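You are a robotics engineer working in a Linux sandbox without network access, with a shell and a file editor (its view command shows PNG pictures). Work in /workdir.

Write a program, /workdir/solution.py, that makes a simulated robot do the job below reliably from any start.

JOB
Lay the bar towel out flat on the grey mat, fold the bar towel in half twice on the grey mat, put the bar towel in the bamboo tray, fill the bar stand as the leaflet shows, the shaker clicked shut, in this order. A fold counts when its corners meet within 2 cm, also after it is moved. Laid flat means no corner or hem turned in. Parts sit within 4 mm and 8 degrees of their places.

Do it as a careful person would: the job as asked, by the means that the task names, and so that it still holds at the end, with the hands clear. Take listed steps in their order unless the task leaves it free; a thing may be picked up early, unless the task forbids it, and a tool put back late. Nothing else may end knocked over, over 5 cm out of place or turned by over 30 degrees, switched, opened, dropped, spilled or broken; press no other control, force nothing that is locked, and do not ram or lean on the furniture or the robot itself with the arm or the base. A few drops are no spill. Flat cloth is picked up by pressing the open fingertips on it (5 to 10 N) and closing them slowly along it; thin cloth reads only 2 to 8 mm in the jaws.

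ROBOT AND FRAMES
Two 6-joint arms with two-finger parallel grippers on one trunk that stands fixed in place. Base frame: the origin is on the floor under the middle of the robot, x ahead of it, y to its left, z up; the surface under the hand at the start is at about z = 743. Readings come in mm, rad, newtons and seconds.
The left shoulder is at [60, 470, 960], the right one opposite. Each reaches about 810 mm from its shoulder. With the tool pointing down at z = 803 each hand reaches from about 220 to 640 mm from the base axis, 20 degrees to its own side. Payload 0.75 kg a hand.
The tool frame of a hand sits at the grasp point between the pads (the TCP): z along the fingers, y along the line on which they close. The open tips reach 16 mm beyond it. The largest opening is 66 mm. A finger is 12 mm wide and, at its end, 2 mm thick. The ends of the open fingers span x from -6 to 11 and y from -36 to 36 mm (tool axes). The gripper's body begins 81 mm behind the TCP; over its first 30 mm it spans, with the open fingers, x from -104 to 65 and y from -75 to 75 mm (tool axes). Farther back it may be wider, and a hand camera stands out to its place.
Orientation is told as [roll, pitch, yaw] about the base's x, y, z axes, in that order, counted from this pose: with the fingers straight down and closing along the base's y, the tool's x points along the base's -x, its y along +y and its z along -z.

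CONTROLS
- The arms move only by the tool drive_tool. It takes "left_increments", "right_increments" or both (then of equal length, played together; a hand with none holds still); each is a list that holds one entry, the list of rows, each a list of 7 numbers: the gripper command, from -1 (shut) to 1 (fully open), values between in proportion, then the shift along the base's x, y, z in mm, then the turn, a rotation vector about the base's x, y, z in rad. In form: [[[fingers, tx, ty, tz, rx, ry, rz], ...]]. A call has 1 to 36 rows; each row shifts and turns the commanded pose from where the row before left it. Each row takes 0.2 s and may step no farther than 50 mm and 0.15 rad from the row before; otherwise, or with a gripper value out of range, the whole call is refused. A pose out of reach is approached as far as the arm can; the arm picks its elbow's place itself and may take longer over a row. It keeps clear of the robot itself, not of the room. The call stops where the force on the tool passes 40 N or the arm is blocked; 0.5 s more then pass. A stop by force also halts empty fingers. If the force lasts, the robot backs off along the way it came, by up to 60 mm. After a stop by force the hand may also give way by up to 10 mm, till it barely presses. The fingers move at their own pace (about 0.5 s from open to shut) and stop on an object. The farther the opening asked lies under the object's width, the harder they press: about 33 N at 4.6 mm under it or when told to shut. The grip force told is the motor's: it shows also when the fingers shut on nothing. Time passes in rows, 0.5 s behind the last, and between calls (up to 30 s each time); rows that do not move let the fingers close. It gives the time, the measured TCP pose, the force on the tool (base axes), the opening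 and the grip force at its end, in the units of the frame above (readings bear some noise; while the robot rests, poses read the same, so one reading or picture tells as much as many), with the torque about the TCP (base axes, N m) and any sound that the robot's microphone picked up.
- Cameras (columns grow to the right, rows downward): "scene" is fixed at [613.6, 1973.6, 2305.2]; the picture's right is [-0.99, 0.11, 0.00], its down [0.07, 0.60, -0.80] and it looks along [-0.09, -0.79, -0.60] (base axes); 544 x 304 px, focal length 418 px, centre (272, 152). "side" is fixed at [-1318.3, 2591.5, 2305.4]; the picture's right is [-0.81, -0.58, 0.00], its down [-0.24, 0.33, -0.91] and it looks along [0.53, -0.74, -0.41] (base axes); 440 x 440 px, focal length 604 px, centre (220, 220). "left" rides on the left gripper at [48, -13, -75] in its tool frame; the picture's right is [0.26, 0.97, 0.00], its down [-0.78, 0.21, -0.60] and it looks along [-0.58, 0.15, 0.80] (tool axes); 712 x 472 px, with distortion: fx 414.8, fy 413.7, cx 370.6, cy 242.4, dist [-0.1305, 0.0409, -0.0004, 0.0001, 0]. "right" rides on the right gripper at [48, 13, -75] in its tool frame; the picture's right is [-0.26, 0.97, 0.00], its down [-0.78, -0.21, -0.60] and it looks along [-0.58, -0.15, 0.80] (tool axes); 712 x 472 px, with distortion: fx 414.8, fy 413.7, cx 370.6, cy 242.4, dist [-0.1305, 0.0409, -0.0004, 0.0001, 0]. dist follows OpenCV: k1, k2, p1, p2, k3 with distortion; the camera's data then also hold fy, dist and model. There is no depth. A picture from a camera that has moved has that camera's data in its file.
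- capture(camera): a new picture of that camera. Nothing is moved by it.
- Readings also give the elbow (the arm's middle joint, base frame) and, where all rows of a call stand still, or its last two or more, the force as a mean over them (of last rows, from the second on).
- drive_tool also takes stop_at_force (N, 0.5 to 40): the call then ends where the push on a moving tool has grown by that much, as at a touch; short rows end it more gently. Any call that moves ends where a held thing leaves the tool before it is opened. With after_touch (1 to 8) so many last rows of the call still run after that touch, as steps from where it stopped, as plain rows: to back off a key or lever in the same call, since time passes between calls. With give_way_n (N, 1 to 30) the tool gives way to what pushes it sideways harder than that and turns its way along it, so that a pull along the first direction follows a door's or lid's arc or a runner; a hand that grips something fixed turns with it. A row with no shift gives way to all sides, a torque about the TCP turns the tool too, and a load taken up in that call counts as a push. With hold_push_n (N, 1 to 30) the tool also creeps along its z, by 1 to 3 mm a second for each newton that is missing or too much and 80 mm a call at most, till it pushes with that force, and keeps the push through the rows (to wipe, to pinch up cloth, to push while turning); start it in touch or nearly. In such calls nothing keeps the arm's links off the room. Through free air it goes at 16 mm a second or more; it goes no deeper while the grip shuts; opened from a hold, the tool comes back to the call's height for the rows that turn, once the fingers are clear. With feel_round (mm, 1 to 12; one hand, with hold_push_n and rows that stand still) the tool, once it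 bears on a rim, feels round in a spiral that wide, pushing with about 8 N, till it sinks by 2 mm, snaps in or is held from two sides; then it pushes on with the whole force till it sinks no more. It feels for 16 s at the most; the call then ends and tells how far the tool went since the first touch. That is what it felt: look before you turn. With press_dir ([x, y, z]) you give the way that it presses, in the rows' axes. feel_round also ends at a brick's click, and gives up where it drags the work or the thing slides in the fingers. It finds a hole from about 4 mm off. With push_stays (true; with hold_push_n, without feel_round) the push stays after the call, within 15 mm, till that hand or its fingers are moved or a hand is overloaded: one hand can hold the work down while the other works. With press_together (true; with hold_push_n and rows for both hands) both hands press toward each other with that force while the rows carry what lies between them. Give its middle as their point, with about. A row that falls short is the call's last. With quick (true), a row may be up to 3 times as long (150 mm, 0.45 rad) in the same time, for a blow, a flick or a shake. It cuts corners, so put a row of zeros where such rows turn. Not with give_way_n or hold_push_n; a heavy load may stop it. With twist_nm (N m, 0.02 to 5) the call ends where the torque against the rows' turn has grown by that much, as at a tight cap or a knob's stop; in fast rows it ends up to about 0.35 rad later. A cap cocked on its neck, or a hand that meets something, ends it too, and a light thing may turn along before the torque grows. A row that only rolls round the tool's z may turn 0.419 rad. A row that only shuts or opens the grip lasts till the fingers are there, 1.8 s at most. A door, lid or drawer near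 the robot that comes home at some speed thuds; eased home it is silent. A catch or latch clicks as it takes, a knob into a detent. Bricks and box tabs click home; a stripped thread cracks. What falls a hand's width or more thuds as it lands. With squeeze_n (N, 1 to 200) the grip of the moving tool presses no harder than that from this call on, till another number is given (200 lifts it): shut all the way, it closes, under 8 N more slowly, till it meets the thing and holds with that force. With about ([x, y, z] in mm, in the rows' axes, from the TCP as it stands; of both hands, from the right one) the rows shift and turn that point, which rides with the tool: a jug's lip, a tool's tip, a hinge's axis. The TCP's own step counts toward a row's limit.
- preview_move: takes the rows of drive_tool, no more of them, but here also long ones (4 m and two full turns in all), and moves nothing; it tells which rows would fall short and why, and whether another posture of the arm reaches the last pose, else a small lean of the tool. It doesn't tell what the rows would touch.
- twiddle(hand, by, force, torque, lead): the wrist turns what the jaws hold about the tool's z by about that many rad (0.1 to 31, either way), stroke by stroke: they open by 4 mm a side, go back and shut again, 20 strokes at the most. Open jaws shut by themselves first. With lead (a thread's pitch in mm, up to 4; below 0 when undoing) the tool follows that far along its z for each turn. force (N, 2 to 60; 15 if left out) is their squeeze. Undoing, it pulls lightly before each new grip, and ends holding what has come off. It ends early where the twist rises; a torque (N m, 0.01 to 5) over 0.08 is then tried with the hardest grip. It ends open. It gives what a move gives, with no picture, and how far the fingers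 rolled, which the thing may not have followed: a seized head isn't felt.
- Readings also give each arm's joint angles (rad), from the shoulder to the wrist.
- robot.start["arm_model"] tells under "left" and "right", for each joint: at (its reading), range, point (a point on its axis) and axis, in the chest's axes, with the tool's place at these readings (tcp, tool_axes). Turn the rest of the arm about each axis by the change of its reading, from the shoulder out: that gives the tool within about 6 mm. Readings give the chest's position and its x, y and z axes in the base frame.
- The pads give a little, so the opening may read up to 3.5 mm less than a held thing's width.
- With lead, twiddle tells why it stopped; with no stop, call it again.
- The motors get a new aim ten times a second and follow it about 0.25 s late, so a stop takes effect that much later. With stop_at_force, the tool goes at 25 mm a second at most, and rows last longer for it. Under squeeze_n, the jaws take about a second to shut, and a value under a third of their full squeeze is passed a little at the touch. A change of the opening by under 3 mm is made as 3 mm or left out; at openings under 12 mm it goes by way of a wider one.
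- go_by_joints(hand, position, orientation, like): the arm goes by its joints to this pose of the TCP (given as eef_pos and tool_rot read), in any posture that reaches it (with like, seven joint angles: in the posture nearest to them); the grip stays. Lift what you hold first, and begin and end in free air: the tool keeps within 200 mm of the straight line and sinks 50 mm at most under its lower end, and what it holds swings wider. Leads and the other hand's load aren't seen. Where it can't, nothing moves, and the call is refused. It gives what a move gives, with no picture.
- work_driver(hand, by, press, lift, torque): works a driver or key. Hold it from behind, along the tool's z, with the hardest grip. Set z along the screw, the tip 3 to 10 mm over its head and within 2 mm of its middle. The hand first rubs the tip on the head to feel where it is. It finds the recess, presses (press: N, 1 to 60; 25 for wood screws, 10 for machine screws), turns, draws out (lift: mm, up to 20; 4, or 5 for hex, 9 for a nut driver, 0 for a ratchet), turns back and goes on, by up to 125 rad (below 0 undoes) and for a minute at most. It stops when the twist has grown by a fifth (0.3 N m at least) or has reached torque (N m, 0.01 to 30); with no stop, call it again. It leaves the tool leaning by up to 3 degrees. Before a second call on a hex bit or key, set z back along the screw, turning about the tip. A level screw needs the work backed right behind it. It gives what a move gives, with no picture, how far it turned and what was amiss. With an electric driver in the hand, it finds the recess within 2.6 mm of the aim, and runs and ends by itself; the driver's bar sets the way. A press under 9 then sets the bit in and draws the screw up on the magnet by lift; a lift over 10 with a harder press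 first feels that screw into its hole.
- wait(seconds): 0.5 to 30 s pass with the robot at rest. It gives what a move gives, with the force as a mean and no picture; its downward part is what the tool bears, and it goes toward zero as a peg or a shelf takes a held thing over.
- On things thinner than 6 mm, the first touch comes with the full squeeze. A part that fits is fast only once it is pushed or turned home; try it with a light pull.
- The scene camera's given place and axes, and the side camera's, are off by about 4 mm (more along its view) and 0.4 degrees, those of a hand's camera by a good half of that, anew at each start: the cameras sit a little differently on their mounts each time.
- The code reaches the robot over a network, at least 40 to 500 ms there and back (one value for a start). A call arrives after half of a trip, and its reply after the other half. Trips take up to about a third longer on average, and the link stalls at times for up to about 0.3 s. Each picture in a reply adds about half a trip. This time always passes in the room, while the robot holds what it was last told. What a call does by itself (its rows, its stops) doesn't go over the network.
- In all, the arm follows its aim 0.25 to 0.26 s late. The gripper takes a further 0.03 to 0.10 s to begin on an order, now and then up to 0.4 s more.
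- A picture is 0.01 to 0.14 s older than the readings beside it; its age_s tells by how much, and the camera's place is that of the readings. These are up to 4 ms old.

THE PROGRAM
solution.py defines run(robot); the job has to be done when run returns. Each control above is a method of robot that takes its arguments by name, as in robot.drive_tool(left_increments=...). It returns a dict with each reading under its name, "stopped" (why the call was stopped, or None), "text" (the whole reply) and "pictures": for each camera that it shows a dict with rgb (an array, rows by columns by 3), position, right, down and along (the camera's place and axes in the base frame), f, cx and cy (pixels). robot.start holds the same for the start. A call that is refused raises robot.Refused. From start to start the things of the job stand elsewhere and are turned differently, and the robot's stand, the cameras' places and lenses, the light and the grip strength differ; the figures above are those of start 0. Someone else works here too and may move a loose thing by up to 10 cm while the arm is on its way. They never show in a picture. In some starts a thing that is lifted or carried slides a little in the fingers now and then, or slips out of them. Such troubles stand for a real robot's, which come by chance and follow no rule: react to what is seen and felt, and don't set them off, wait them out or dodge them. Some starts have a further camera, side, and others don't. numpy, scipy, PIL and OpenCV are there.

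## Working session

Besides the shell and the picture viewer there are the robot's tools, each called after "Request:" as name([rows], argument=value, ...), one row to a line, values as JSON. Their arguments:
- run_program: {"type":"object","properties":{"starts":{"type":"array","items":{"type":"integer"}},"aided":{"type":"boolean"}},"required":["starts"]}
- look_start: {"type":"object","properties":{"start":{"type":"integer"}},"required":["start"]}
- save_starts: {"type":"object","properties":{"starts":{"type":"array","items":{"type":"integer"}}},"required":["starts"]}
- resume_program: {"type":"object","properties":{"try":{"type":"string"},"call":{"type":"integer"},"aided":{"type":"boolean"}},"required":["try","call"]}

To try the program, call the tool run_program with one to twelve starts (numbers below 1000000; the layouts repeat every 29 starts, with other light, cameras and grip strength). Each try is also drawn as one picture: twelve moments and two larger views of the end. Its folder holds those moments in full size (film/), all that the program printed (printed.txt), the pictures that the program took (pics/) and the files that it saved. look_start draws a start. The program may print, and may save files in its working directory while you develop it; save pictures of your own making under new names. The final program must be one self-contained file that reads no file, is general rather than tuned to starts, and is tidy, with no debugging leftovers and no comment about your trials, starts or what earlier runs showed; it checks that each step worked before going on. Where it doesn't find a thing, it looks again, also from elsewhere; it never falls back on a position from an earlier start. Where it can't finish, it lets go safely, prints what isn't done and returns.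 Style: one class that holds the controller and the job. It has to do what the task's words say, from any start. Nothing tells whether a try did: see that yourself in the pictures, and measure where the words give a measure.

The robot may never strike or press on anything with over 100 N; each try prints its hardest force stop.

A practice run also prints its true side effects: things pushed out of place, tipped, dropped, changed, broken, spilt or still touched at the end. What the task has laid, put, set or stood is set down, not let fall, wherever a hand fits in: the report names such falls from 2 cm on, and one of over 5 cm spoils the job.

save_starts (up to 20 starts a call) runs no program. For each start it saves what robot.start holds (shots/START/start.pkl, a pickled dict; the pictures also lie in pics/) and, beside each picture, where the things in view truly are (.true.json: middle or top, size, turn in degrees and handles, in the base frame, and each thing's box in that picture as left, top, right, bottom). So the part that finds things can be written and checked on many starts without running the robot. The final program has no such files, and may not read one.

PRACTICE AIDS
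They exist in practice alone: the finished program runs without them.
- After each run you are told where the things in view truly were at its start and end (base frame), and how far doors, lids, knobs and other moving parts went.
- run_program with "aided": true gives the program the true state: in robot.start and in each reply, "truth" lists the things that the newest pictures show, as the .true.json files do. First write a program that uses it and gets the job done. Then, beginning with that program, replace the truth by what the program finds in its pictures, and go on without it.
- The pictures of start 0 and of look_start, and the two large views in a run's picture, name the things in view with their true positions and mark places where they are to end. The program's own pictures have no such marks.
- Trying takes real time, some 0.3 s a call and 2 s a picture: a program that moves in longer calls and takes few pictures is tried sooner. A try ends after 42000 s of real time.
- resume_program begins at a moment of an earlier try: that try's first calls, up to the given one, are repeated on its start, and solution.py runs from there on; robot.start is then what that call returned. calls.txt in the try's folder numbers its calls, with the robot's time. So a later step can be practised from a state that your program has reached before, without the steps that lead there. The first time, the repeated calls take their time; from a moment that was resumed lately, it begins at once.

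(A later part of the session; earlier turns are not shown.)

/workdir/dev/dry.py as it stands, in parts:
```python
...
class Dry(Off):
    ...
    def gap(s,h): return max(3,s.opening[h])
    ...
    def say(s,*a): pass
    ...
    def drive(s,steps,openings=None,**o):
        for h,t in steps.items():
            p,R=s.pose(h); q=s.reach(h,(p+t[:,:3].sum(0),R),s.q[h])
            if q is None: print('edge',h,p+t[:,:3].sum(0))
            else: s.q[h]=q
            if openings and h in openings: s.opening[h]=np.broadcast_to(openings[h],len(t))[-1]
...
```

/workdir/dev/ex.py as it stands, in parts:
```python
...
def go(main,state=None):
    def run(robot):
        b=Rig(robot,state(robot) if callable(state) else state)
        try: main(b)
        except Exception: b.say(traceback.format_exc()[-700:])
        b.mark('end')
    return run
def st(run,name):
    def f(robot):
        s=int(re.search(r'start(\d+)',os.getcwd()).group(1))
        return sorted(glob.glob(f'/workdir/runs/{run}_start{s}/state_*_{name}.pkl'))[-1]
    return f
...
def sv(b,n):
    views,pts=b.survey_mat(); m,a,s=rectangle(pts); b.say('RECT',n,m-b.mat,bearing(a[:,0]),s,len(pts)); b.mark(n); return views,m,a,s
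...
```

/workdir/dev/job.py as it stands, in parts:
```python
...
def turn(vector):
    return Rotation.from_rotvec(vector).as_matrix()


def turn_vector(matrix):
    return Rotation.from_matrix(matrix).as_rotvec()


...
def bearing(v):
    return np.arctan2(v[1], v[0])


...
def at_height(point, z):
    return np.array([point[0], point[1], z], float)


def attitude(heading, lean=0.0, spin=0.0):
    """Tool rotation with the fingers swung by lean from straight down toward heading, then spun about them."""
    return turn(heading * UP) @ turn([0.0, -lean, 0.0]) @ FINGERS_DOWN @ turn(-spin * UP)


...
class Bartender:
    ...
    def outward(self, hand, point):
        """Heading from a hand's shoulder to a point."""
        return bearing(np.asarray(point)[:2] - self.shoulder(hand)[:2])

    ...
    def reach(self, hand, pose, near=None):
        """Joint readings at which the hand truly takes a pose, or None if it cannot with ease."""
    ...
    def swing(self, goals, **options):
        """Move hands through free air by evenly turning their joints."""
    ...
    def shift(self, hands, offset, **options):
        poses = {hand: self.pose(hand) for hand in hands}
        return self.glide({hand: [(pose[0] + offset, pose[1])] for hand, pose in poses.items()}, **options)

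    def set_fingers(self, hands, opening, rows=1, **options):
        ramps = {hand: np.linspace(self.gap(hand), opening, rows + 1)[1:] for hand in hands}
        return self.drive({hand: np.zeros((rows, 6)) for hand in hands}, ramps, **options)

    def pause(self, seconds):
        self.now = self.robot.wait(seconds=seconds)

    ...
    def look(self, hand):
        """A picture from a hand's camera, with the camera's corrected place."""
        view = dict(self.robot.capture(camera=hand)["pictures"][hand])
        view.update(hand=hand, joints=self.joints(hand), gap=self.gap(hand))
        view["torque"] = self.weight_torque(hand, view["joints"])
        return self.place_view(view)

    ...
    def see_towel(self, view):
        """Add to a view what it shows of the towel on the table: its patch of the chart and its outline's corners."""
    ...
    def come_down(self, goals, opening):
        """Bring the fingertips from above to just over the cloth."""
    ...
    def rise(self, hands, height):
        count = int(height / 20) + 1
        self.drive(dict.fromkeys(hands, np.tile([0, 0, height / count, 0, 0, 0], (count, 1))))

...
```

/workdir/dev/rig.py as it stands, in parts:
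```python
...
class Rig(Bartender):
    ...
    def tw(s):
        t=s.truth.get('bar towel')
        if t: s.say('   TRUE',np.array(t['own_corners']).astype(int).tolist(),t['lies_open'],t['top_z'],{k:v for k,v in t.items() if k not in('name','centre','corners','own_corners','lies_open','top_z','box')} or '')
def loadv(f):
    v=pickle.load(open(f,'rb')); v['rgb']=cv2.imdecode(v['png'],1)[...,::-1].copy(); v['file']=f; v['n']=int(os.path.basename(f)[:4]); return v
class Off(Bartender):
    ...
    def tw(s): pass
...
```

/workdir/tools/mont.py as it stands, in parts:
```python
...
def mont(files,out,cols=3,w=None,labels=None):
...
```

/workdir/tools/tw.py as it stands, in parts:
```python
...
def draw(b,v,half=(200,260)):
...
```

```bash
cd /workdir && cat src/40_towel.py src/90_main.py; cat dev/rig.py
```

```text
    # ------------------------------------------------------------------ handling cloth

    def ground(self, point):
        """Height of cloth that lies at a place."""
        return CLOTH_Z if (np.abs(point - self.mat)[:2] < MAT_HALF + 10).all() else TABLE_Z + 1

    def touch_pose(self, hand, point, heading):
        """Both fingertips level at a point, closing across heading or nearly so. None if out of reach."""
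        choices = [(skew, lean, back) for skew in np.linspace(-0.6, 0.6, 7) for lean in np.linspace(0, 0.7, 15)
                   for back in (0, 1)]
        for skew, lean, back in sorted(choices, key=lambda c: 2 * abs(c[0]) + 0.7 * c[1] + 0.8 * c[2]):
            rotation = attitude(heading + skew + np.pi * back, lean)
            position = point - rotation @ (TIP + [min(5.0, 25 * lean), 0, 0])
            if all(self.reach(hand, (position + rise * UP, rotation)) is not None for rise in (-10, 70)):
                return position, rotation
        return None

    def aloft(self, hand, point, heading=None):
        """A pose at a point in the air, leaning outward no more than it takes to get there."""
        point = np.asarray(point, float)
        outward = self.outward(hand, point)
        for lean in np.arange(0.0, 1.3, 0.05):
            rotation = attitude(outward, lean, 0.0 if heading is None else heading - outward)
            if self.reach(hand, (point + 15 * unit(point - self.shoulder(hand)), rotation)) is not None:
                break
        return point, rotation

    def pair(self, middle, half):
        """Poses that face each other with the fingertips on either side of a point, tipped as far as need be."""
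        poses = {}
        for hand in HANDS:
            axis = unit([-SIDE[hand], -np.clip((middle[2] - CLOTH_Z - 20) / 40, 0, 2), 0])
            for tilt in np.arange(0.0, 1.5, 0.05):
                rotation = turn(tilt * axis) @ attitude(-SIDE[hand] * np.pi / 2, 0.1)
                poses[hand] = middle + [0, SIDE[hand] * half, 0] - rotation @ TIP, rotation
                if self.reach(hand, (poses[hand][0] + [5, 0, 10], rotation)) is not None:
                    break
        return poses

    def span(self):
        return norm(self.tip("left") - self.tip("right"))

    def check_hold(self, hands):
        for hand in hands:
            if self.gap(hand) < CLOTH_GAP:
                raise Trouble(f"the towel is not in the {hand} hand")

    def come_down(self, goals, opening):
        """Bring the fingertips from above to just over the cloth."""
        if any(pose is None for pose in goals.values()):
            raise Trouble("the towel is out of reach")
        self.opening.update({hand: opening for hand in goals})
        self.swing({hand: (position + 70 * UP, rotation) for hand, (position, rotation) in goals.items()})
        for rise in (14, 4):
            self.glide({hand: [(position + rise * UP, rotation)] for hand, (position, rotation) in goals.items()}, 30)

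    def rise(self, hands, height):
        count = int(height / 20) + 1
        self.drive(dict.fromkeys(hands, np.tile([0, 0, height / count, 0, 0, 0], (count, 1))))

    def pinch(self, goals, opening=PLEAT):
        """Press the open fingertips on the cloth, close them slowly along it and lift it a little."""
        self.come_down(goals, opening)
        ramp = np.r_[[opening] * 4, np.arange(opening - 10, 2, -10), 0, 0]
        if self.drive(dict.fromkeys(goals, np.zeros((len(ramp), 6))), dict.fromkeys(goals, ramp),
                      hold_push_n=6, press_dir=[0, 0, -1]):
            self.set_fingers(goals, 0, 3)
        self.rise(goals, 30)
        self.say('pinch', {h: self.gap(h) for h in goals})  #DBG
        self.check_hold(goals)

    def carry(self, stations, step=30.0):
        """Lead the hands that hold the towel through a list of poses by hand."""
        stopped = self.glide({hand: [poses[hand] for poses in stations] for hand in stations[0]}, step)
        self.check_hold(stations[0])
        if stopped:
            raise Trouble("the hands were stopped while they carried the towel")

    def tauten(self, middle, half):
        """Lift the towel to a place and part the hands, but not against taut cloth. Tells half of their distance."""
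        self.carry([self.pair(middle, min(self.span() / 2, half) - 12)])
        if self.glide({hand: [pose] for hand, pose in self.pair(middle, half).items()}, stop_at_force=18):
            self.say('taut stop', self.span(), self.force('left'), self.force('right'))  #DBG
        self.check_hold(HANDS)
        self.say('taut', self.span(), 2 * half)  #DBG
        return min(half, self.span() / 2 + 2)

    def let_go(self, hands):
        self.set_fingers(hands, FULL_OPENING, 3)
        self.rise(hands, 60)

    # ------------------------------------------------------------------ spreading the towel

    def corner_pose(self, hand, corner, by_hem):
        """Where to pinch a corner: by a pleat along its long hem, or across its tip."""
        if by_hem:
            way, point = corner["long"], corner["point"] + HEM_INSET * corner["long"] + (PLEAT / 2 + STUB) * corner["short"]
        else:
            way, point = corner["inward"], corner["point"] + PINCH_DEPTH * corner["inward"]
        return self.touch_pose(hand, at_height(point, self.ground(point)), bearing(way))

    def take_corners(self, corners, by_hem=True):
        """Pinch corners, and note how much of the long hem each grip uses up."""
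        self.say('corners', {h: (c['point'], round(c['score'], 2)) for h, c in corners.items()})  #DBG
        by_hem = {hand: by_hem and corner["score"] > FLAT_CORNER for hand, corner in corners.items()}
        self.inset.update({hand: HEM_INSET if by_hem[hand] else 1.4 * PINCH_DEPTH for hand in corners})
        self.pinch({hand: self.corner_pose(hand, corner, by_hem[hand]) for hand, corner in corners.items()},
                   PLEAT if any(by_hem.values()) else FULL_OPENING)

    def take_any_corner(self, view):
        """Pick the towel up where its outline looks most like one of its corners. Tells the hand."""
        hands = HANDS if view["middle"][1] > self.mat[1] + 120 else HANDS[::-1]
        middle = {"point": view["middle"], "inward": compass(self.outward(hands[0], view["middle"])), "score": -1}
        for corner in sorted(view["corners"], key=lambda c: self.dice.uniform(0, 0.2) - c["score"]) + [middle]:
            for hand in hands:
                if self.corner_pose(hand, corner, False) is not None:
                    self.swing({OTHER[hand]: self.resting_pose(OTHER[hand])})
                    self.take_corners({hand: corner}, False)
                    return hand
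        raise Trouble("the towel is out of reach")

    def trail(self, hand, twist):
        """Let the towel hang from one hand, then draw it over the mat so that its far end lies stretched out."""
        x, first = self.mat[0] - 60, -SIDE[hand] * 90
        last = self.mat[1] + 180 if hand == "left" else 0.4 * self.mat[1] - 280
        low = max(840, 1130 - 0.8 * abs(last - first))
        self.swing({OTHER[hand]: self.resting_pose(OTHER[hand])})
        position = self.pose(hand)[0]
        heading = SIDE[hand] * (twist - np.pi / 2)
        self.swing({hand: self.aloft(hand, [min(position[0], 540), position[1], 1130], heading)})
        self.check_hold([hand])
        self.carry([{hand: self.aloft(hand, [x, first, 1190], heading)}], 45)
        self.carry([{hand: self.aloft(hand, point, heading)} for point in np.linspace([x, first, 1150], [x, last, low], 3)])

    def hold_diagonal(self, holder):
        """Trail the towel until its far end is a flat corner opposite the held one, and pinch that too.

        Tells the hand that has the new corner, and whether its long hem runs away from the robot (1) or toward it (-1).
        """
        for attempt, twist in enumerate((self.twist, 0.5, 0.0, 0.3, 0.5)):
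            self.trail(holder, twist)
            hand, held = OTHER[holder], self.tip(holder)
            view = self.see_towel(self.look_at(hand, at_height(held + [0, SIDE[hand] * 290, 0], CLOTH_Z), -SIDE[hand] * 1.4))
            if not view["corners"]:
                raise Trouble("the towel's far end is not to be seen")
            end = max(view["corners"], key=lambda c: SIDE[hand] * c["point"][1] + 25 * c["score"])
            along = self.stripe_direction(view, end["point"], 120)
            self.say('end len', norm(end["point"] - held), 'score', end['score'], 'stripes', along); self.tw()  #DBG
            if norm(end["point"] - held) < 1.55 * norm(TOWEL_HALF):
                self.take_corners({hand: end}, False)
                middle = (held + self.tip(hand)) / 2
                self.carry([{holder: self.aloft(holder, at_height(middle + [0, SIDE[holder] * 130, 0], 790)),
                             hand: self.aloft(hand, at_height(middle + [0, SIDE[hand] * 140, 0], 820))}])
                self.let_go([holder])
                holder = hand
            elif end["score"] > FLAT_CORNER or attempt >= 3:
                self.take_corners({hand: end})
                return hand, 1 if along[0] * along[1] * SIDE[holder] > 0 else -1
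        raise Trouble("no two opposite corners of the towel were found")

    def hold_long_hem(self, keeper, way):
        """Lay the towel down doubled along its diagonal; one hand then changes over to the upper flap's corner."""
        half = self.tauten(self.mat + [-20, -40, 310], 186)
        wipes = ((70, 240), (-50, 120), (-130, 110), (-140, 280), (-140, 230), (20, 70), (120, 16))
        self.carry([self.pair(self.mat + [-way * x - 20, -40, z], half) for x, z in wipes])
        hand = OTHER[keeper]
        self.let_go([hand])
        held = at_height(self.tip(keeper), CLOTH_Z)
        view = self.see_towel(self.look_at(hand, held + [way * 150, SIDE[hand] * 270, 0], -SIDE[hand] * 1.3, 400))

        def merit(corner):
            hem = held - corner["point"]
            return corner["score"] + unit(hem) @ corner["long"] - abs(norm(hem) - 2 * TOWEL_HALF[1] + 20) / 100

        self.say('flap', keeper, np.array([merit(c) for c in view["corners"]])); self.tw(); self.mark('W')  #DBG
        if max(map(merit, view["corners"]), default=0) < 0.2:
            raise Trouble("the corner of the towel's upper flap is hidden")
        self.take_corners({hand: max(view["corners"], key=merit)})

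    def towel_place(self):
        """Where the flat towel's middle belongs: on the mat, a little toward the robot and away from the bar."""
        return at_height(self.mat + [-15, -18, 0], CLOTH_Z)

    def lay_out(self, way, back=0):
        """Let the towel hang from a long hem and draw it onto the mat, away from the robot (way 1) or toward it (-1).

        The hands land moving backward, which sweeps the held hem outward; then they open the pleats on the mat.
        """
        left, right = (self.inset[hand] for hand in HANDS)
        place = self.towel_place() + [0, (right - left) / 2, 0]
        half = self.tauten(place + [-way * 60, 0, 300], TOWEL_HALF[1] - (left + right) / 2)
        end = TOWEL_HALF[0] - PLEAT - STUB
        stations = ((-165, 280), (-165, 225), (-65, 120), (15, 55), (end, 30), (end - 24, 3))
        self.carry([self.pair(place + [way * x, 0, z], half) for x, z in stations])
        self.say('down', back, self.span(), self.force('left'), self.force('right'))  #DBG
        ramp = np.r_[[0] * 5, np.linspace(0, PLEAT, 7)[1:], [PLEAT] * 6]
        rows = np.outer(np.diff(ramp, prepend=0), [-way * back / 2, 0, 0, 0, 0, 0])
        rows[-5:, 0] = way * (35 + (1 + back) * PLEAT / 2) / 5
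        self.drive(dict.fromkeys(HANDS, rows), dict.fromkeys(HANDS, ramp), hold_push_n=5, press_dir=[0, 0, -1])
        self.rise(HANDS, 50)

    @staticmethod
    def outermost(views, direction):
        return max(views["left"]["corners"] + views["right"]["corners"], key=lambda c: c["point"] @ direction + 30 * c["score"])

    def lay_again(self, views, axes, back):
        """Take the better long hem by its corners and lay the towel anew."""
        hems = {way: {hand: self.outermost(views, axes @ [way, SIDE[hand], 0]) for hand in HANDS} for way in (1, -1)}
        way = max(hems, key=lambda way: sum(corner["score"] for corner in hems[way].values()))
        self.take_corners(hems[way])
        self.lay_out(way, back)

    def smooth(self, views, axes, way):
        """Press on two opposite corners and stroke them apart."""
        goals, rows = {}, {}
        for hand in HANDS:
            out = SIDE[hand] * np.array([way, 1, 0])
            point = self.outermost(views, axes @ out)["point"] - axes @ (out * [16, 30, 0])
            goals[hand] = self.touch_pose(hand, point, bearing(-axes @ (out * [0, 1, 0])))
            rows[hand] = np.outer([0] * 4 + [6] * 5, np.r_[unit(axes @ (out * [*TOWEL_HALF, 0])), 0, 0, 0])
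        self.come_down(goals, 0)
        self.drive(rows, hold_push_n=3, press_dir=[0, 0, -1])
        self.rise(HANDS, 50)

    # ------------------------------------------------------------------ folding

    def fold_lengthwise(self, middle, axes):
        """Lift the flat towel by both ends of its middle line, so that its halves fall together, and lay it down."""
        half = TOWEL_HALF[1] - 16
        self.pinch({hand: self.touch_pose(hand, middle + SIDE[hand] * half * axes[:, 1], bearing(-SIDE[hand] * axes[:, 1]))
                    for hand in HANDS}, PLEAT)
        place = self.towel_place()
        self.carry([self.pair(place + [x, 0, z], half) for x, z in ((0, 170), (60, 135), (-10, 60), (-70, 20), (-100, 6))], 20)
        self.let_go(HANDS)

    def drape(self, start, end, length, heading):
        """Lift the towel by its fold with the right hand, and lay it down from start to end."""
        held = self.tip("right")
        way = unit(end - start)
        points = (at_height(held, CLOTH_Z + length + 40), start + (length + 40) * UP, start + (length - 15) * UP,
                  (start + end) / 2 + 0.33 * length * UP, end - 25 * way + 18 * UP, end + 8 * UP)
        self.carry([{"right": self.aloft("right", point + TIP[2] * UP, heading)} for point in points], 20)
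        self.let_go(["right"])

    def fold_across(self, middle, axes):
        self.swing({"left": self.resting_pose("left")})
        self.pinch({"right": self.touch_pose("right", middle + UP, bearing(axes[:, 0]))}, FULL_OPENING)
        place = at_height(self.mat + [-70, 0, 0], CLOTH_Z)
        self.drape(place + [0, 35, 0], place + [0, -160, 0], TOWEL_HALF[1], 0.0)


def run(robot):
    Bartender(robot).work()
import os
os.environ['OMP_NUM_THREADS']='1'; os.environ['OPENBLAS_NUM_THREADS']='1'
import sys,pickle,time,traceback,re,glob
from job import *
cv2.setNumThreads(1)
np.set_printoptions(precision=1,suppress=True,linewidth=220)
class Tap:
    def __init__(s,robot,rig): s._r=robot; s._g=rig; s.start=robot.start; s.Refused=robot.Refused
    def __getattr__(s,n):
        def f(**k):
            t=time.time(); o=getattr(s._r,n)(**k); g=s._g; g.n+=1
            if o.get('truth'): g.truth.update({x['name']:x for x in o['truth']})
            if n!='capture' and 'time' in o:
                hs=[h for h in HANDS if h+'_increments' in k]
                snd=[l for l in o['text'].split('\n') if re.search('sound|heard|click|thud|short|felt|feel',l)]
                print(g.n,n,{a:b for a,b in k.items() if 'incr' not in a},'t',o['time'],'real',round(time.time()-t),*[(h[0],len(k[h+'_increments'][0]),o[h+'_eef_pos'],o[h+'_contact_force'],o[h+'_finger_gap']) for h in hs],o['stopped'] or '',snd or '',file=g.calls,flush=True)
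            return o
        return f
class Rig(Bartender):
    def __init__(s,robot,state=None):
        s.n=0; s.truth={x['name']:x for x in robot.start.get('truth',[])}
        s.out=open('out.txt','w'); s.calls=open('moves.txt','w'); os.makedirs('v',exist_ok=True)
        s.start_no=int(re.search(r'start(\d+)',os.getcwd()).group(1))
        if state:
            s.__dict__.update(pickle.load(open(state,'rb'))); s.robot=Tap(robot,s); s.now=robot.start if 'left_eef_pos' in robot.start else s.now
        else: super().__init__(Tap(robot,s))
    def say(s,*a): print(f'[{s.n}]',*[np.round(x,2) if isinstance(x,float) else x for x in a],file=s.out,flush=True)
    def state(s): return {k:v for k,v in s.__dict__.items() if k not in('robot','out','calls')}
    def mark(s,name):
        pickle.dump(s.state(),open(f'state_{s.n}_{name}.pkl','wb')); s.say('MARK',name,'t',s.now.get('time'))
    def look(s,hand):
        v=super().look(hand); w={k:x for k,x in v.items() if k!='rgb'}; w['png']=cv2.imencode('.jpg',v['rgb'][...,::-1],[1,97,cv2.IMWRITE_JPEG_SAMPLING_FACTOR,cv2.IMWRITE_JPEG_SAMPLING_FACTOR_444])[1]; w['truth']=dict(s.truth)
        pickle.dump(w,open(f'v/{s.n:04d}_{hand}.pkl','wb')); v['n']=s.n; return v
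    def corners(s): return np.array(s.truth['bar towel']['own_corners'])
    def tw(s):
        t=s.truth.get('bar towel')
        if t: s.say('   TRUE',np.array(t['own_corners']).astype(int).tolist(),t['lies_open'],t['top_z'],{k:v for k,v in t.items() if k not in('name','centre','corners','own_corners','lies_open','top_z','box')} or '')
def loadv(f):
    v=pickle.load(open(f,'rb')); v['rgb']=cv2.imdecode(v['png'],1)[...,::-1].copy(); v['file']=f; v['n']=int(os.path.basename(f)[:4]); return v
class Off(Bartender):
    def __init__(s,f):
        if os.path.isdir(f): f=sorted(glob.glob(f+'/state_*.pkl'),key=os.path.getmtime)[-1]
        s.__dict__.update(pickle.load(open(f,'rb')))
    def say(s,*a): print(*a)
    def tw(s): pass
    def mark(s,n): pass
```

```bash
cd /workdir && cat dev/ex.py dev/dry.py solution.py; cat tools/tw.py tools/pics.py tools/pp.py tools/log.sh tools/ed.py tools/build.py; ls runs | tail -30
```

```text
from rig import *
def go(main,state=None):
    def run(robot):
        b=Rig(robot,state(robot) if callable(state) else state)
        try: main(b)
        except Exception: b.say(traceback.format_exc()[-700:])
        b.mark('end')
    return run
def st(run,name):
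    def f(robot):
        s=int(re.search(r'start(\d+)',os.getcwd()).group(1))
        return sorted(glob.glob(f'/workdir/runs/{run}_start{s}/state_*_{name}.pkl'))[-1]
    return f
def overview(b,hands=HANDS):
    g={}
    for h in hands:
        R=attitude(-SIDE[h]*1.57,0.0)
        p=b.mat+[-70,SIDE[h]*310,340]
        while b.reach(h,(p,R)) is None: p=p+[0,SIDE[h]*8,-3]
        g[h]=(p,R)
    b.opening={h:66 for h in HANDS}
    b.swing(g)
    vs=[b.see_towel(b.look(h)) for h in hands]; b.tw(); return vs
def tc(b): return b.corners()+b.mat-b.truth['grey mat']['top']
def down(b,h,p,heading=None):
    heading=b.outward(h,p) if heading is None else heading
    q,R=b.touch_pose(h,at_height(p,744),heading)
    b.swing({h:(q+60*UP,R)}); b.glide({h:[(q+4*UP,R)]},25)
def hold(b,h,p,n=14):
    b.opening[h]=40; down(b,h,p); b.drive({h:np.zeros((4,6))},hold_push_n=n,press_dir=[0,0,-1],push_stays=True)
def wipe(b,h,p,q,n=2,w=0):
    b.opening[h]=w; down(b,h,p); b.drive({h:np.zeros((3,6))},hold_push_n=n,press_dir=[0,0,-1])
    e,R=b.touch_pose(h,at_height(q,b.tip(h)[2]),b.outward(h,q))
    b.glide({h:[(e,R)]},15,hold_push_n=n,press_dir=[0,0,-1]); b.say('wiped',b.tip(h)-q,b.force(h)); b.shift([h],50*UP)
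def spread(b,hands,w,n=4):
    ramp=np.r_[[0]*4,np.arange(8,w,8),w,w]
    b.drive({h:np.zeros((len(ramp),6)) for h in hands},{h:ramp for h in hands},hold_push_n=n,press_dir=[0,0,-1])
def closeups(b,idx):
    cs=tc(b)
    for h,i in idx: b.look_at(h,cs[i],b.outward(h,cs[i]),200)
def runno(): return int(re.search(r'runs/(\d+)',os.getcwd()).group(1))
def sv(b,n):
    views,pts=b.survey_mat(); m,a,s=rectangle(pts); b.say('RECT',n,m-b.mat,bearing(a[:,0]),s,len(pts)); b.mark(n); return views,m,a,s
def peek(b,h,target,heading,d=300):
    v=b.look_at(h,target,heading,d); b.tw(); return v
def edge_pinch(b,h,edge,inward,bite=36,w=50,roll=0.05,push=8,layers=2):
    side=np.sign(inward[1]); heading=bearing(inward)-side*np.pi/2
    point=at_height(edge+(bite-w/2)*inward,744.5)
    p,R=b.touch_pose(h,point,heading); T=turn(roll*np.cross(inward,UP))
    b.come_down({h:(point+T@(p-point),T@R)},w)
    ramp=np.r_[[w]*4,np.arange(w-8,2,-8),0,0]
    rows=np.outer(-np.diff(ramp,prepend=w)/2,np.r_[inward,0,0,0])
    if b.drive({h:rows},{h:ramp},hold_push_n=push,press_dir=[0,0,-1]): b.say('resend'); b.set_fingers([h],0,3)
    b.say('edge',b.gap(h),b.tip(h)-edge)
def tipped(b,h,tip,rot):
    axis=np.cross(compass(b.outward(h,tip)),UP)*[1,0.0,1]
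    for t in np.arange(0,1.2,0.04):
        R=turn(t*unit(axis))@rot; p=tip-R@TIP
        if b.reach(h,(p+10*UP,R)) is not None and b.reach(h,(p,R)) is not None: return p,R
def flip(b,m,a,end=148):
    p,rot=b.pose('right')
    def at(y,z): return {'right':tipped(b,'right',at_height(m+y*a[:,1],744+z),rot)}
    b.carry([at(-140,30),at(-110,70),at(-50,100),at(20,100),at(90,70),at(end-8,25),at(end,8)],20); b.look('right'); b.look('left'); b.tw()
def both_pinch(b,h,edge,inward,ell=22,w=50,stub=8,roll=0.025,push=7,follow=0.0):
    side=np.sign(inward[1]); heading=bearing(inward)-side*np.pi/2; ax=np.cross(inward,UP)
    def pose(c,r,z=745.5):
        point=at_height(edge+c*inward,z); p,R=b.touch_pose(h,point,heading); T=turn(r*ax); return point+T@(p-point),T@R
    b.come_down({h:pose(ell-w/2,-0.1,748)},w)
    back=stub+w-ell
    b.drive({h:np.outer([0]*4+[back/5]*5+[0],np.r_[inward,0,0,0])},hold_push_n=3,press_dir=[0,0,-1]); b.look(h)
    b.say('back',b.tip(h)-edge)
    b.glide({h:[pose(stub+w/2,roll,747)]}); b.look(h); b.say('level',b.tip(h)-edge,b.pose(h)[1][2,1]*100)
    ramp=np.r_[[w]*4,np.arange(w-8,2,-8),0,0]
    rows=np.outer(-np.diff(ramp,prepend=w)/2*follow,np.r_[inward,0,0,0])
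    if b.drive({h:rows},{h:ramp},hold_push_n=push,press_dir=[0,0,-1]): b.say('resend'); b.set_fingers([h],0,3)
    b.say('both',b.gap(h),b.tip(h)-edge,b.pose(h)[1][2,1]*100)
from rig import *
class Dry(Off):
    def __init__(s,f='/workdir/runs/018_start0',mat=None):
        super().__init__(f); s.inset={}
        if mat: s.mat=at_height(mat,743)
        s.q={h:s.reach(h,s.resting_pose(h)) for h in HANDS}; s.rows=0
    def joints(s,h): return s.q[h]
    def gap(s,h): return max(3,s.opening[h])
    def force(s,h): return np.zeros(3)
    def say(s,*a): pass
    def follow(s,tracks,**o):
        for h,t in tracks.items():
            d=np.abs(np.diff(np.r_[[s.q[h]],t],axis=0)).max()
            if d>0.45: print('jump',h,round(d,2),s.pose(h)[0])
            s.q[h]=t[-1]
        s.rows+=len(t)
    def drive(s,steps,openings=None,**o):
        for h,t in steps.items():
            p,R=s.pose(h); q=s.reach(h,(p+t[:,:3].sum(0),R),s.q[h])
            if q is None: print('edge',h,p+t[:,:3].sum(0))
            else: s.q[h]=q
            if openings and h in openings: s.opening[h]=np.broadcast_to(openings[h],len(t))[-1]
MATS=([456,-30],[456,20],[406,-80],[406,20])
import sys; sys.path.insert(0,'/workdir/dev')
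from ex import *
def main(b):
    views,m,a,s=sv(b,'f1')
    b.swing({'left':(np.array([480,380,930]),attitude(-2.1,0.1))})
    R=m-a[:,1]*187+a[:,0]*22
    both_pinch(b,'right',R,a[:,1]); b.look('right')
    flip(b,m,a,157)
    b.set_fingers(['right'],20,2); b.shift(['right'],np.array([0,40,0]),step=10); b.rise(['right'],50); b.look('left')
    sv(b,'f2')
run=go(main,st('021','f1'))
# tw.py RUNGLOB from to [cols width]
import sys; sys.path[:0]=['/workdir/dev','/workdir/tools']
from rig import *; from mont import mont
def px(p): return tuple(np.round((np.asarray(p)-CHART_ORIGIN)[1::-1]).astype(int).tolist())
def draw(b,v,half=(200,260)):
    im=chart(v,v['rgb'],CLOTH_Z).astype(np.uint8)[...,::-1].copy()
    if v['middle'] is None: return None
    for p in v['outline'][::4]: cv2.circle(im,px(p),0,(0,255,0),1)
    for c in v['corners']: cv2.line(im,px(c['point']),px(c['point']-20*c['inward']),(0,0,255) if c.get('real',1)>0.5 else (255,128,0),2)
    if 'bar towel' in v.get('truth',{}):
        off=b.mat-v['truth']['grey mat']['top']
        for p in v['truth']['bar towel']['own_corners']:
            p=np.array(p)+off; q=on_level(v,project(v,p),CLOTH_Z)[0]; cv2.circle(im,px(q),4,(0,255,255) if p[2]<750 else (255,255,0),1)
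    c=px(v['middle']); im=cv2.copyMakeBorder(im,300,300,300,300,0)
    return im[c[1]+300-half[0]:c[1]+300+half[0],c[0]+300-half[1]:c[0]+300+half[1]][::-1,::-1]
def views(g,a,z):
    for d in sorted(glob.glob('/workdir/runs/'+g)):
        if not glob.glob(d+'/state_*'): continue
        b=Off(d)
        for f in sorted(glob.glob(d+'/v/*.pkl')):
            if a<=int(os.path.basename(f)[:4])<=z:
                v=loadv(f)
                if v['gap']>60: yield b,v
if __name__=='__main__':
    ims=[];L=[]
    for b,v in views(sys.argv[1],int(sys.argv[2]),int(sys.argv[3])):
        if v['axes'][2,2]>-0.5 or (v['hand']=='right' and os.path.exists(os.path.dirname(v['file'])+'/%04d_left.pkl'%(v['n']-1))): continue
        t=time.time(); b.see_towel(v); t=time.time()-t; im=draw(b,v)
        if im is not None: ims.append(im); L.append(v['file'].split('start')[1][:-4])
    print(len(ims),t)
    mont(ims,'/workdir/view/a.jpg',int(sys.argv[4]) if len(sys.argv)>4 else 5,int(sys.argv[5]) if len(sys.argv)>5 else 360,L)
# pics.py rundir from to [cols width]
import sys; sys.path[:0]=['/workdir/dev','/workdir/tools']
from rig import *; from mont import mont
fs=[f for d in sorted(glob.glob('/workdir/runs/'+sys.argv[1])) for f in sorted(glob.glob(d+'/v/*.pkl')) if int(sys.argv[2])<=int(os.path.basename(f)[:4])<=int(sys.argv[3])]
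mont([loadv(f)['rgb'][::-1,::-1,::-1] for f in fs],'/workdir/view/a.jpg',int(sys.argv[4]) if len(sys.argv)>4 else 5,int(sys.argv[5]) if len(sys.argv)>5 else 360,[f.split('start')[1][:-4] for f in fs])
# pp.py cols width run_startS:n[,n..] ...
import sys; sys.path[:0]=['/workdir/dev','/workdir/tools']
from rig import *; from mont import mont
ims=[];L=[]
for a in sys.argv[3:]:
    r,ns=a.split(':'); r=r.replace('_','_start')
    for n in ns.split(','):
        for f in glob.glob(f'/workdir/runs/{r}/v/{int(n):04d}*'):
            ims.append(loadv(f)['rgb'][::-1,::-1,::-1].copy()); L.append(f.split('start')[1][:-4])
mont(ims,'/workdir/view/a.jpg',int(sys.argv[1]),int(sys.argv[2]),L)
for d in /workdir/runs/$1_start*; do echo "== ${d##*start}"; grep -h -E "$2|Trouble:|Error" $d/out.txt | sed 's/np.float64//g; s/array//g; s/  */ /g' | cut -c1-${3:-140}; done
class F:
    def __init__(s,p): s.p='/workdir/src/'+p; s.s=open(s.p).read()
    def rep(s,a,b,new):
        i=s.s.index(a); j=s.s.index(b,i+1) if b else len(s.s); s.s=s.s[:i]+new+s.s[j:]; return s.save()
    def sub(s,a,new):
        assert a in s.s,a
        s.s=s.s.replace(a,new); return s.save()
    def save(s): open(s.p,'w').write(s.s); return s
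import glob,sys,re
s=''.join(open(f).read() for f in sorted(glob.glob('/workdir/src/*.py')))
s=s.replace('        #INIT\n','')
open('/workdir/dev/job.py','w').write(s)
if len(sys.argv)>1:
    s=re.sub(r'(?m)^.*#DBG\n','',s)
    open(sys.argv[1],'w').write(s)
016_start15
017_start15
018_start0
018_start15
018_start2
018_start4
018_start7
018_start9
019_start0
019_start15
019_start2
019_start4
019_start7
019_start9
020_start0
020_start15
020_start2
020_start4
020_start7
020_start9
021_start0
021_start15
021_start2
021_start4
021_start7
021_start9
022_start4
023_start4
024_start4
025_start4
```

```bash
cd /workdir; ls runs/025_start4/v runs/023_start4/v; grep TRUE runs/025_start4/out.txt | tail -3; grep TRUE runs/023_start4/out.txt | tail -2; python3 tools/pics.py '02[35]_start4' 160 200 4 440
```

```text
runs/023_start4/v:
0153_left.pkl
0154_right.pkl
0160_right.pkl
0162_right.pkl
0163_left.pkl
0166_right.pkl
0167_left.pkl
0169_left.pkl
0170_right.pkl

runs/025_start4/v:
0153_left.pkl
0154_right.pkl
0160_right.pkl
0162_right.pkl
0164_right.pkl
0166_right.pkl
0167_left.pkl
[154]    TRUE [[401, 192, 744], [406, 187, 748], [414, -188, 744], [405, -186, 744]] 0.51 762.0 
[167]    TRUE [[401, 192, 744], [408, 186, 748], [379, 152, 765], [462, -4, 744]] 0.32 777.0 
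[163]    TRUE [[401, 192, 744], [411, 180, 748], [399, 133, 749], [426, -1, 750]] 0.3 768.0 
[170]    TRUE [[401, 192, 744], [407, 176, 750], [396, 180, 758], [428, -10, 745]] 0.3 771.0 
```

View /workdir/view/a.jpg

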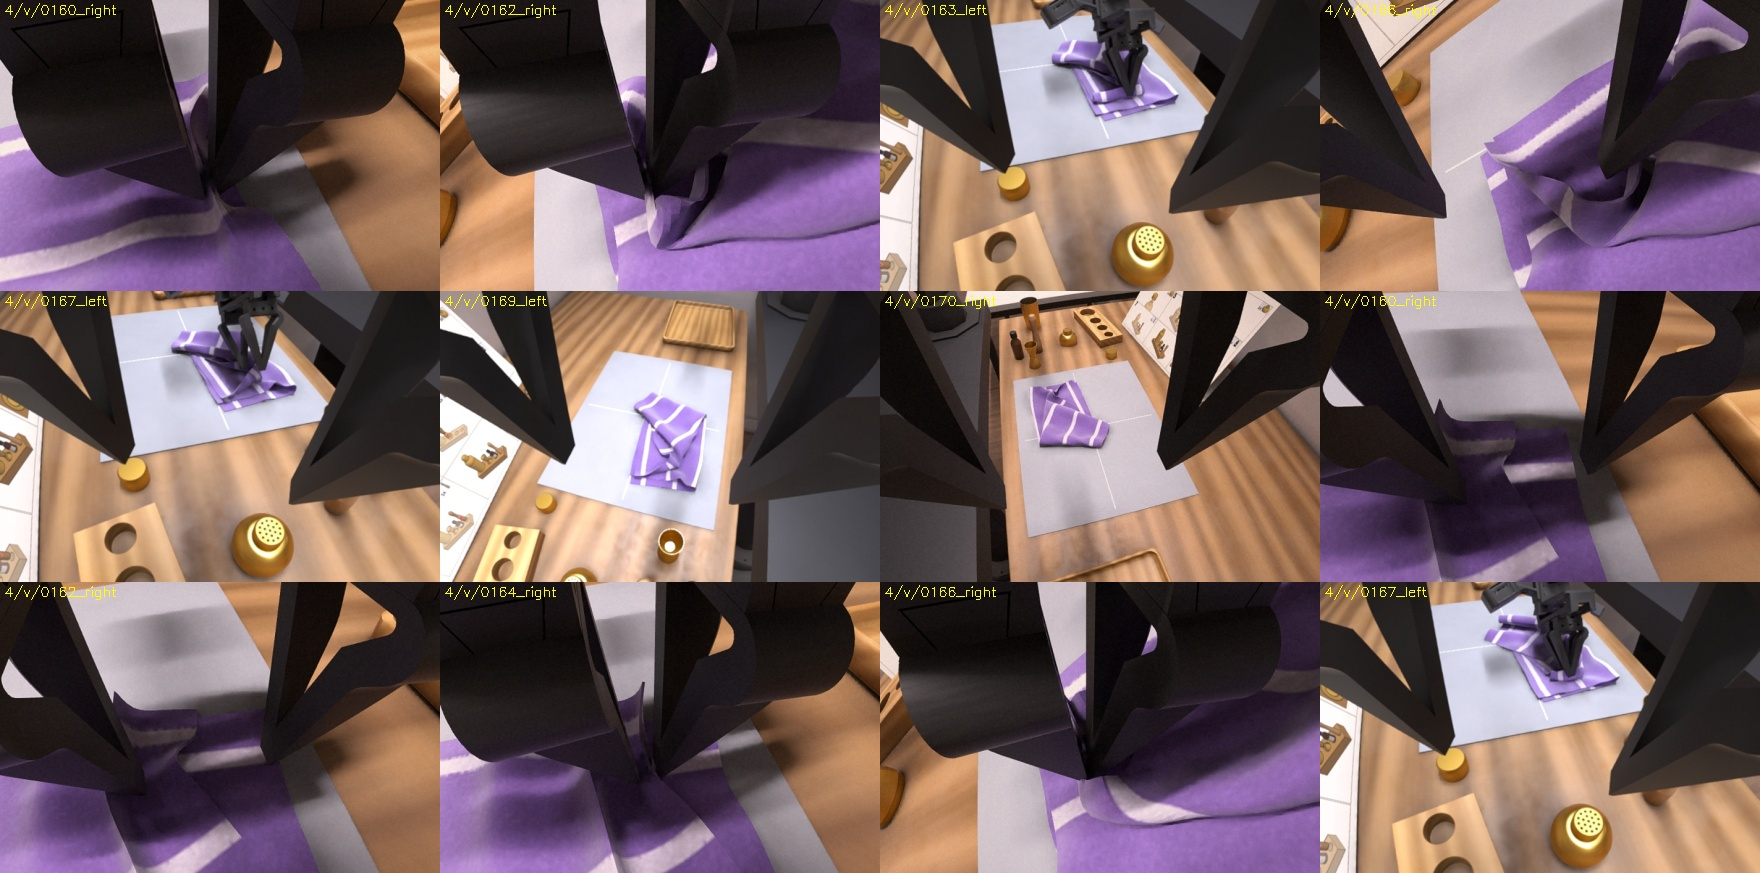

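```bash
cd /workdir && cat > tools/ch.py <<'E'
# ch.py cols width half run_S:n,n ... top-down crops
import sys; sys.path[:0]=['/workdir/dev','/workdir/tools']
from tw import *
ims=[];L=[]; H=int(sys.argv[3])
for a in sys.argv[4:]:
    r,ns=a.split(':'); r=r.replace('_','_start')
    for d in sorted(glob.glob('/workdir/runs/'+r)):
        b=Off(d); fs=sorted(glob.glob(d+'/v/*'))
        for n in map(int,ns.split(',')):
            for f in ([fs[n]] if n<0 else glob.glob(f'{d}/v/{n:04d}*')):
                v=b.see_towel(loadv(f)); im=draw(b,v,(H,H))
                if im is not None: ims.append(im); L.append(f.split('runs/')[1][:-4].replace('_start','_').replace('/v/',' '))
mont(ims,'/workdir/view/a.jpg',int(sys.argv[1]),int(sys.argv[2]),L)
E
python3 tools/ch.py 4 440 150 023_4:169,170 022_4:-2,-1
```

```text
(no output)
```

View /workdir/view/a.jpg

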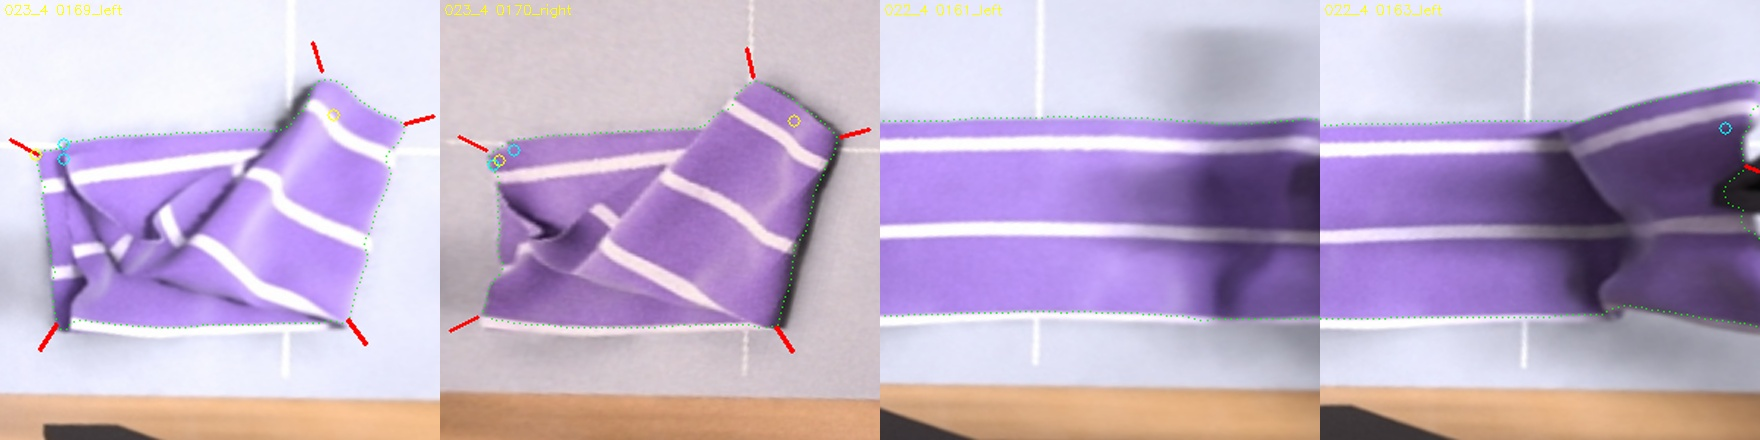

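```bash
cd /workdir && cat >> dev/ex.py <<'E'
def ep2(b,h,edge,inward,bite=56,w=66,dh=6.5,push=7,most=0.35,zb=743):
    """inner finger stays, outer finger scrapes along the mat"""
    best=None
    for side in (1,-1):
        heading=bearing(inward)-side*np.pi/2
        if best is None or np.cos(heading-b.outward(h,edge))>best[0]: best=np.cos(heading-b.outward(h,edge)),heading
    heading=best[1]; ax=np.cross(inward,UP)
    def pose(g,lean,dz=0):
        r=np.arcsin(min(dh/max(g,1),np.sin(most))); R=turn(-r*ax*-1)@attitude(heading,lean)
        if R[:,2]@inward<0: R=turn(-r*ax)@attitude(heading,lean)
        point=at_height(edge+(bite-g/2*np.cos(r))*inward,zb+g/2*np.sin(r)+dz)
        return point-R@(TIP+[min(5,25*lean),0,0]),R
    for lean in np.arange(0,0.8,0.05):
        if all(b.reach(h,pose(g,lean,dz)) is not None for g,dz in ((w,70),(w,-8),(8,-8),(8,20))): break
    b.come_down({h:pose(w,lean)},w)
    b.drive({h:np.zeros((4,6))},hold_push_n=push,press_dir=[0,0,-1]); b.say('touch',lean,b.tip(h)-edge,b.pose(h)[1][2,1]*100); b.look(h)
    ramp=np.r_[w,np.arange(w-7,8,-7),0,0]
    ps=[pose(max(g,10),lean) for g in np.r_[w,ramp]]
    rows=np.array([np.r_[q[0]-p[0],turn_vector(q[1]@p[1].T)] for p,q in zip(ps,ps[1:])])
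    if b.drive({h:rows},{h:ramp},hold_push_n=push,press_dir=[0,0,-1]): b.say('resend'); b.set_fingers([h],0,3)
    b.say('edge',b.gap(h),b.tip(h)-edge,b.pose(h)[1][2,1]*100)
E
cat > solution.py <<'E'
import sys; sys.path.insert(0,'/workdir/dev')
from ex import *
def main(b):
    views,m,a,s=sv(b,'f1')
    b.swing({'left':(np.array([500,150,880]),attitude(-2.0,0.5))})
    R=m-a[:,1]*187+a[:,0]*15
    ep2(b,'right',R,a[:,1]); b.look('right'); b.look('left'); b.tw()
    b.rise(['right'],60); b.say(b.gap('right')); b.look('right'); b.look('left'); b.tw()
    b.shift(['right'],np.array([0,60,100])); b.say(b.gap('right')); b.look('left'); b.tw()
    b.pause(3); b.look('right'); b.look('left'); b.tw()
run=go(main,st('021','f1'))
E
python3 - <<'E'
import sys; sys.path.insert(0,'/workdir/dev')
from dry import *; from ex import *
b=Dry(mat=[406,20]); b.look=lambda h:0
print(b.reach('left',(np.array([500,150,880]),attitude(-2.0,0.5))))
b.say=print
ep2(b,'right',np.array([350,-187,744.]),np.array([0,1.,0]))
print(b.pose('right')[1].round(2))
E
```

```text
[ 0.4  0.7  1.1  0.6  1.3 -1.7]
touch 0.0 [ 0.  23.2  6.3] 9.850934149826864
edge 3 [ 0.  47.5  3.8] 9.852219313323864
[[-1.   0.   0. ]
 [ 0.   1.   0.1]
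 [-0.   0.1 -1. ]]
```

Request:
resume_program(try="021_start4", call=151, aided=true)

```text
start 4: the program ran to its end; ended at 297 s after 20 calls; force stops 0; side effects: bar towel is still touched; picture: runs/026_start4/film.png
truly, at the start (base frame, mm): bar towel middle [574.0, -377.0, 762.0], its own corners [[602.0, -438.0, 741.0], [679.0, -386.0, 752.0], [619.0, -339.0, 783.0], [503.0, -465.0, 741.0]], 20% lying open; grey mat top [406.0, 20.0, 743.0], turned -90.0 degrees; towel tray top [351.0, -410.0, 746.0], turned -87.0 degrees; bamboo bar stand middle [532.0, 439.0, 755.0], turned -79.0 degrees; gold shaker tin middle [321.0, 516.0, 790.0], turned 97.0 degrees; gold jigger middle [304.0, 293.0, 777.0], turned -1.0 degrees; small bitters bottle middle [261.0, 349.0, 785.0], turned -117.0 degrees; wooden muddler middle [323.0, 364.0, 802.0], turned -93.0 degrees; gold strainer dome middle [423.0, 384.0, 764.0], turned 87.0 degrees; gold shaker cap middle [534.0, 273.0, 751.0], turned 31.0 degrees; bamboo tray middle [351.0, -410.0, 751.0], turned -87.0 degrees
truly, at the end (base frame, mm): bar towel middle [351.0, 21.0, 800.0], its own corners [[403.0, 190.0, 744.0], [408.0, 185.0, 749.0], [404.0, -92.0, 909.0], [399.0, -79.0, 903.0]], 38% lying open; grey mat top [406.0, 20.0, 743.0], turned -90.0 degrees; towel tray top [351.0, -410.0, 746.0], turned -87.0 degrees; bamboo bar stand middle [532.0, 439.0, 755.0], turned -79.0 degrees; gold shaker tin middle [321.0, 516.0, 790.0], turned 97.0 degrees; gold jigger middle [304.0, 293.0, 777.0], turned -1.0 degrees; small bitters bottle middle [261.0, 349.0, 785.0], turned -117.0 degrees; wooden muddler middle [323.0, 364.0, 802.0], turned -93.0 degrees; gold strainer dome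 middle [423.0, 384.0, 764.0], turned 87.0 degrees; gold shaker cap middle [534.0, 273.0, 751.0], turned 31.0 degrees; leaflet middle [745.0, 244.0, 873.0], turned -83.0 degrees; bamboo tray middle [351.0, -410.0, 751.0], turned -87.0 degrees
```

```bash
cd /workdir && cat runs/026_start4/out.txt | cut -c1-200; python3 tools/pics.py '026_start4' 156 200 3 600
```

```text
[154]    TRUE [[401, 192, 744], [406, 187, 748], [414, -188, 744], [405, -186, 744]] 0.51 762.0 
[154] RECT f1 [-52.3 -18.6   1. ] 0.01 [134.1 366.8] 48976
[154] MARK f1 t 270.8
[159] touch 0.0 [-0.8 22.7  2.7] 9.37
[161] edge 3.7 [-6.1 55.7  1.5] 35.86
[163]    TRUE [[401, 192, 744], [406, 187, 748], [407, -142, 759], [398, -137, 749]] 0.46 777.0 
[164] 3.7
[166]    TRUE [[403, 190, 744], [408, 185, 749], [398, -157, 791], [392, -145, 785]] 0.46 807.0 
[167] 3.7
[168]    TRUE [[403, 190, 744], [408, 185, 749], [404, -93, 908], [399, -79, 902]] 0.38 923.0 
[171]    TRUE [[403, 190, 744], [408, 185, 749], [404, -92, 909], [399, -79, 903]] 0.38 924.0 
[171] MARK end t 296.3
```

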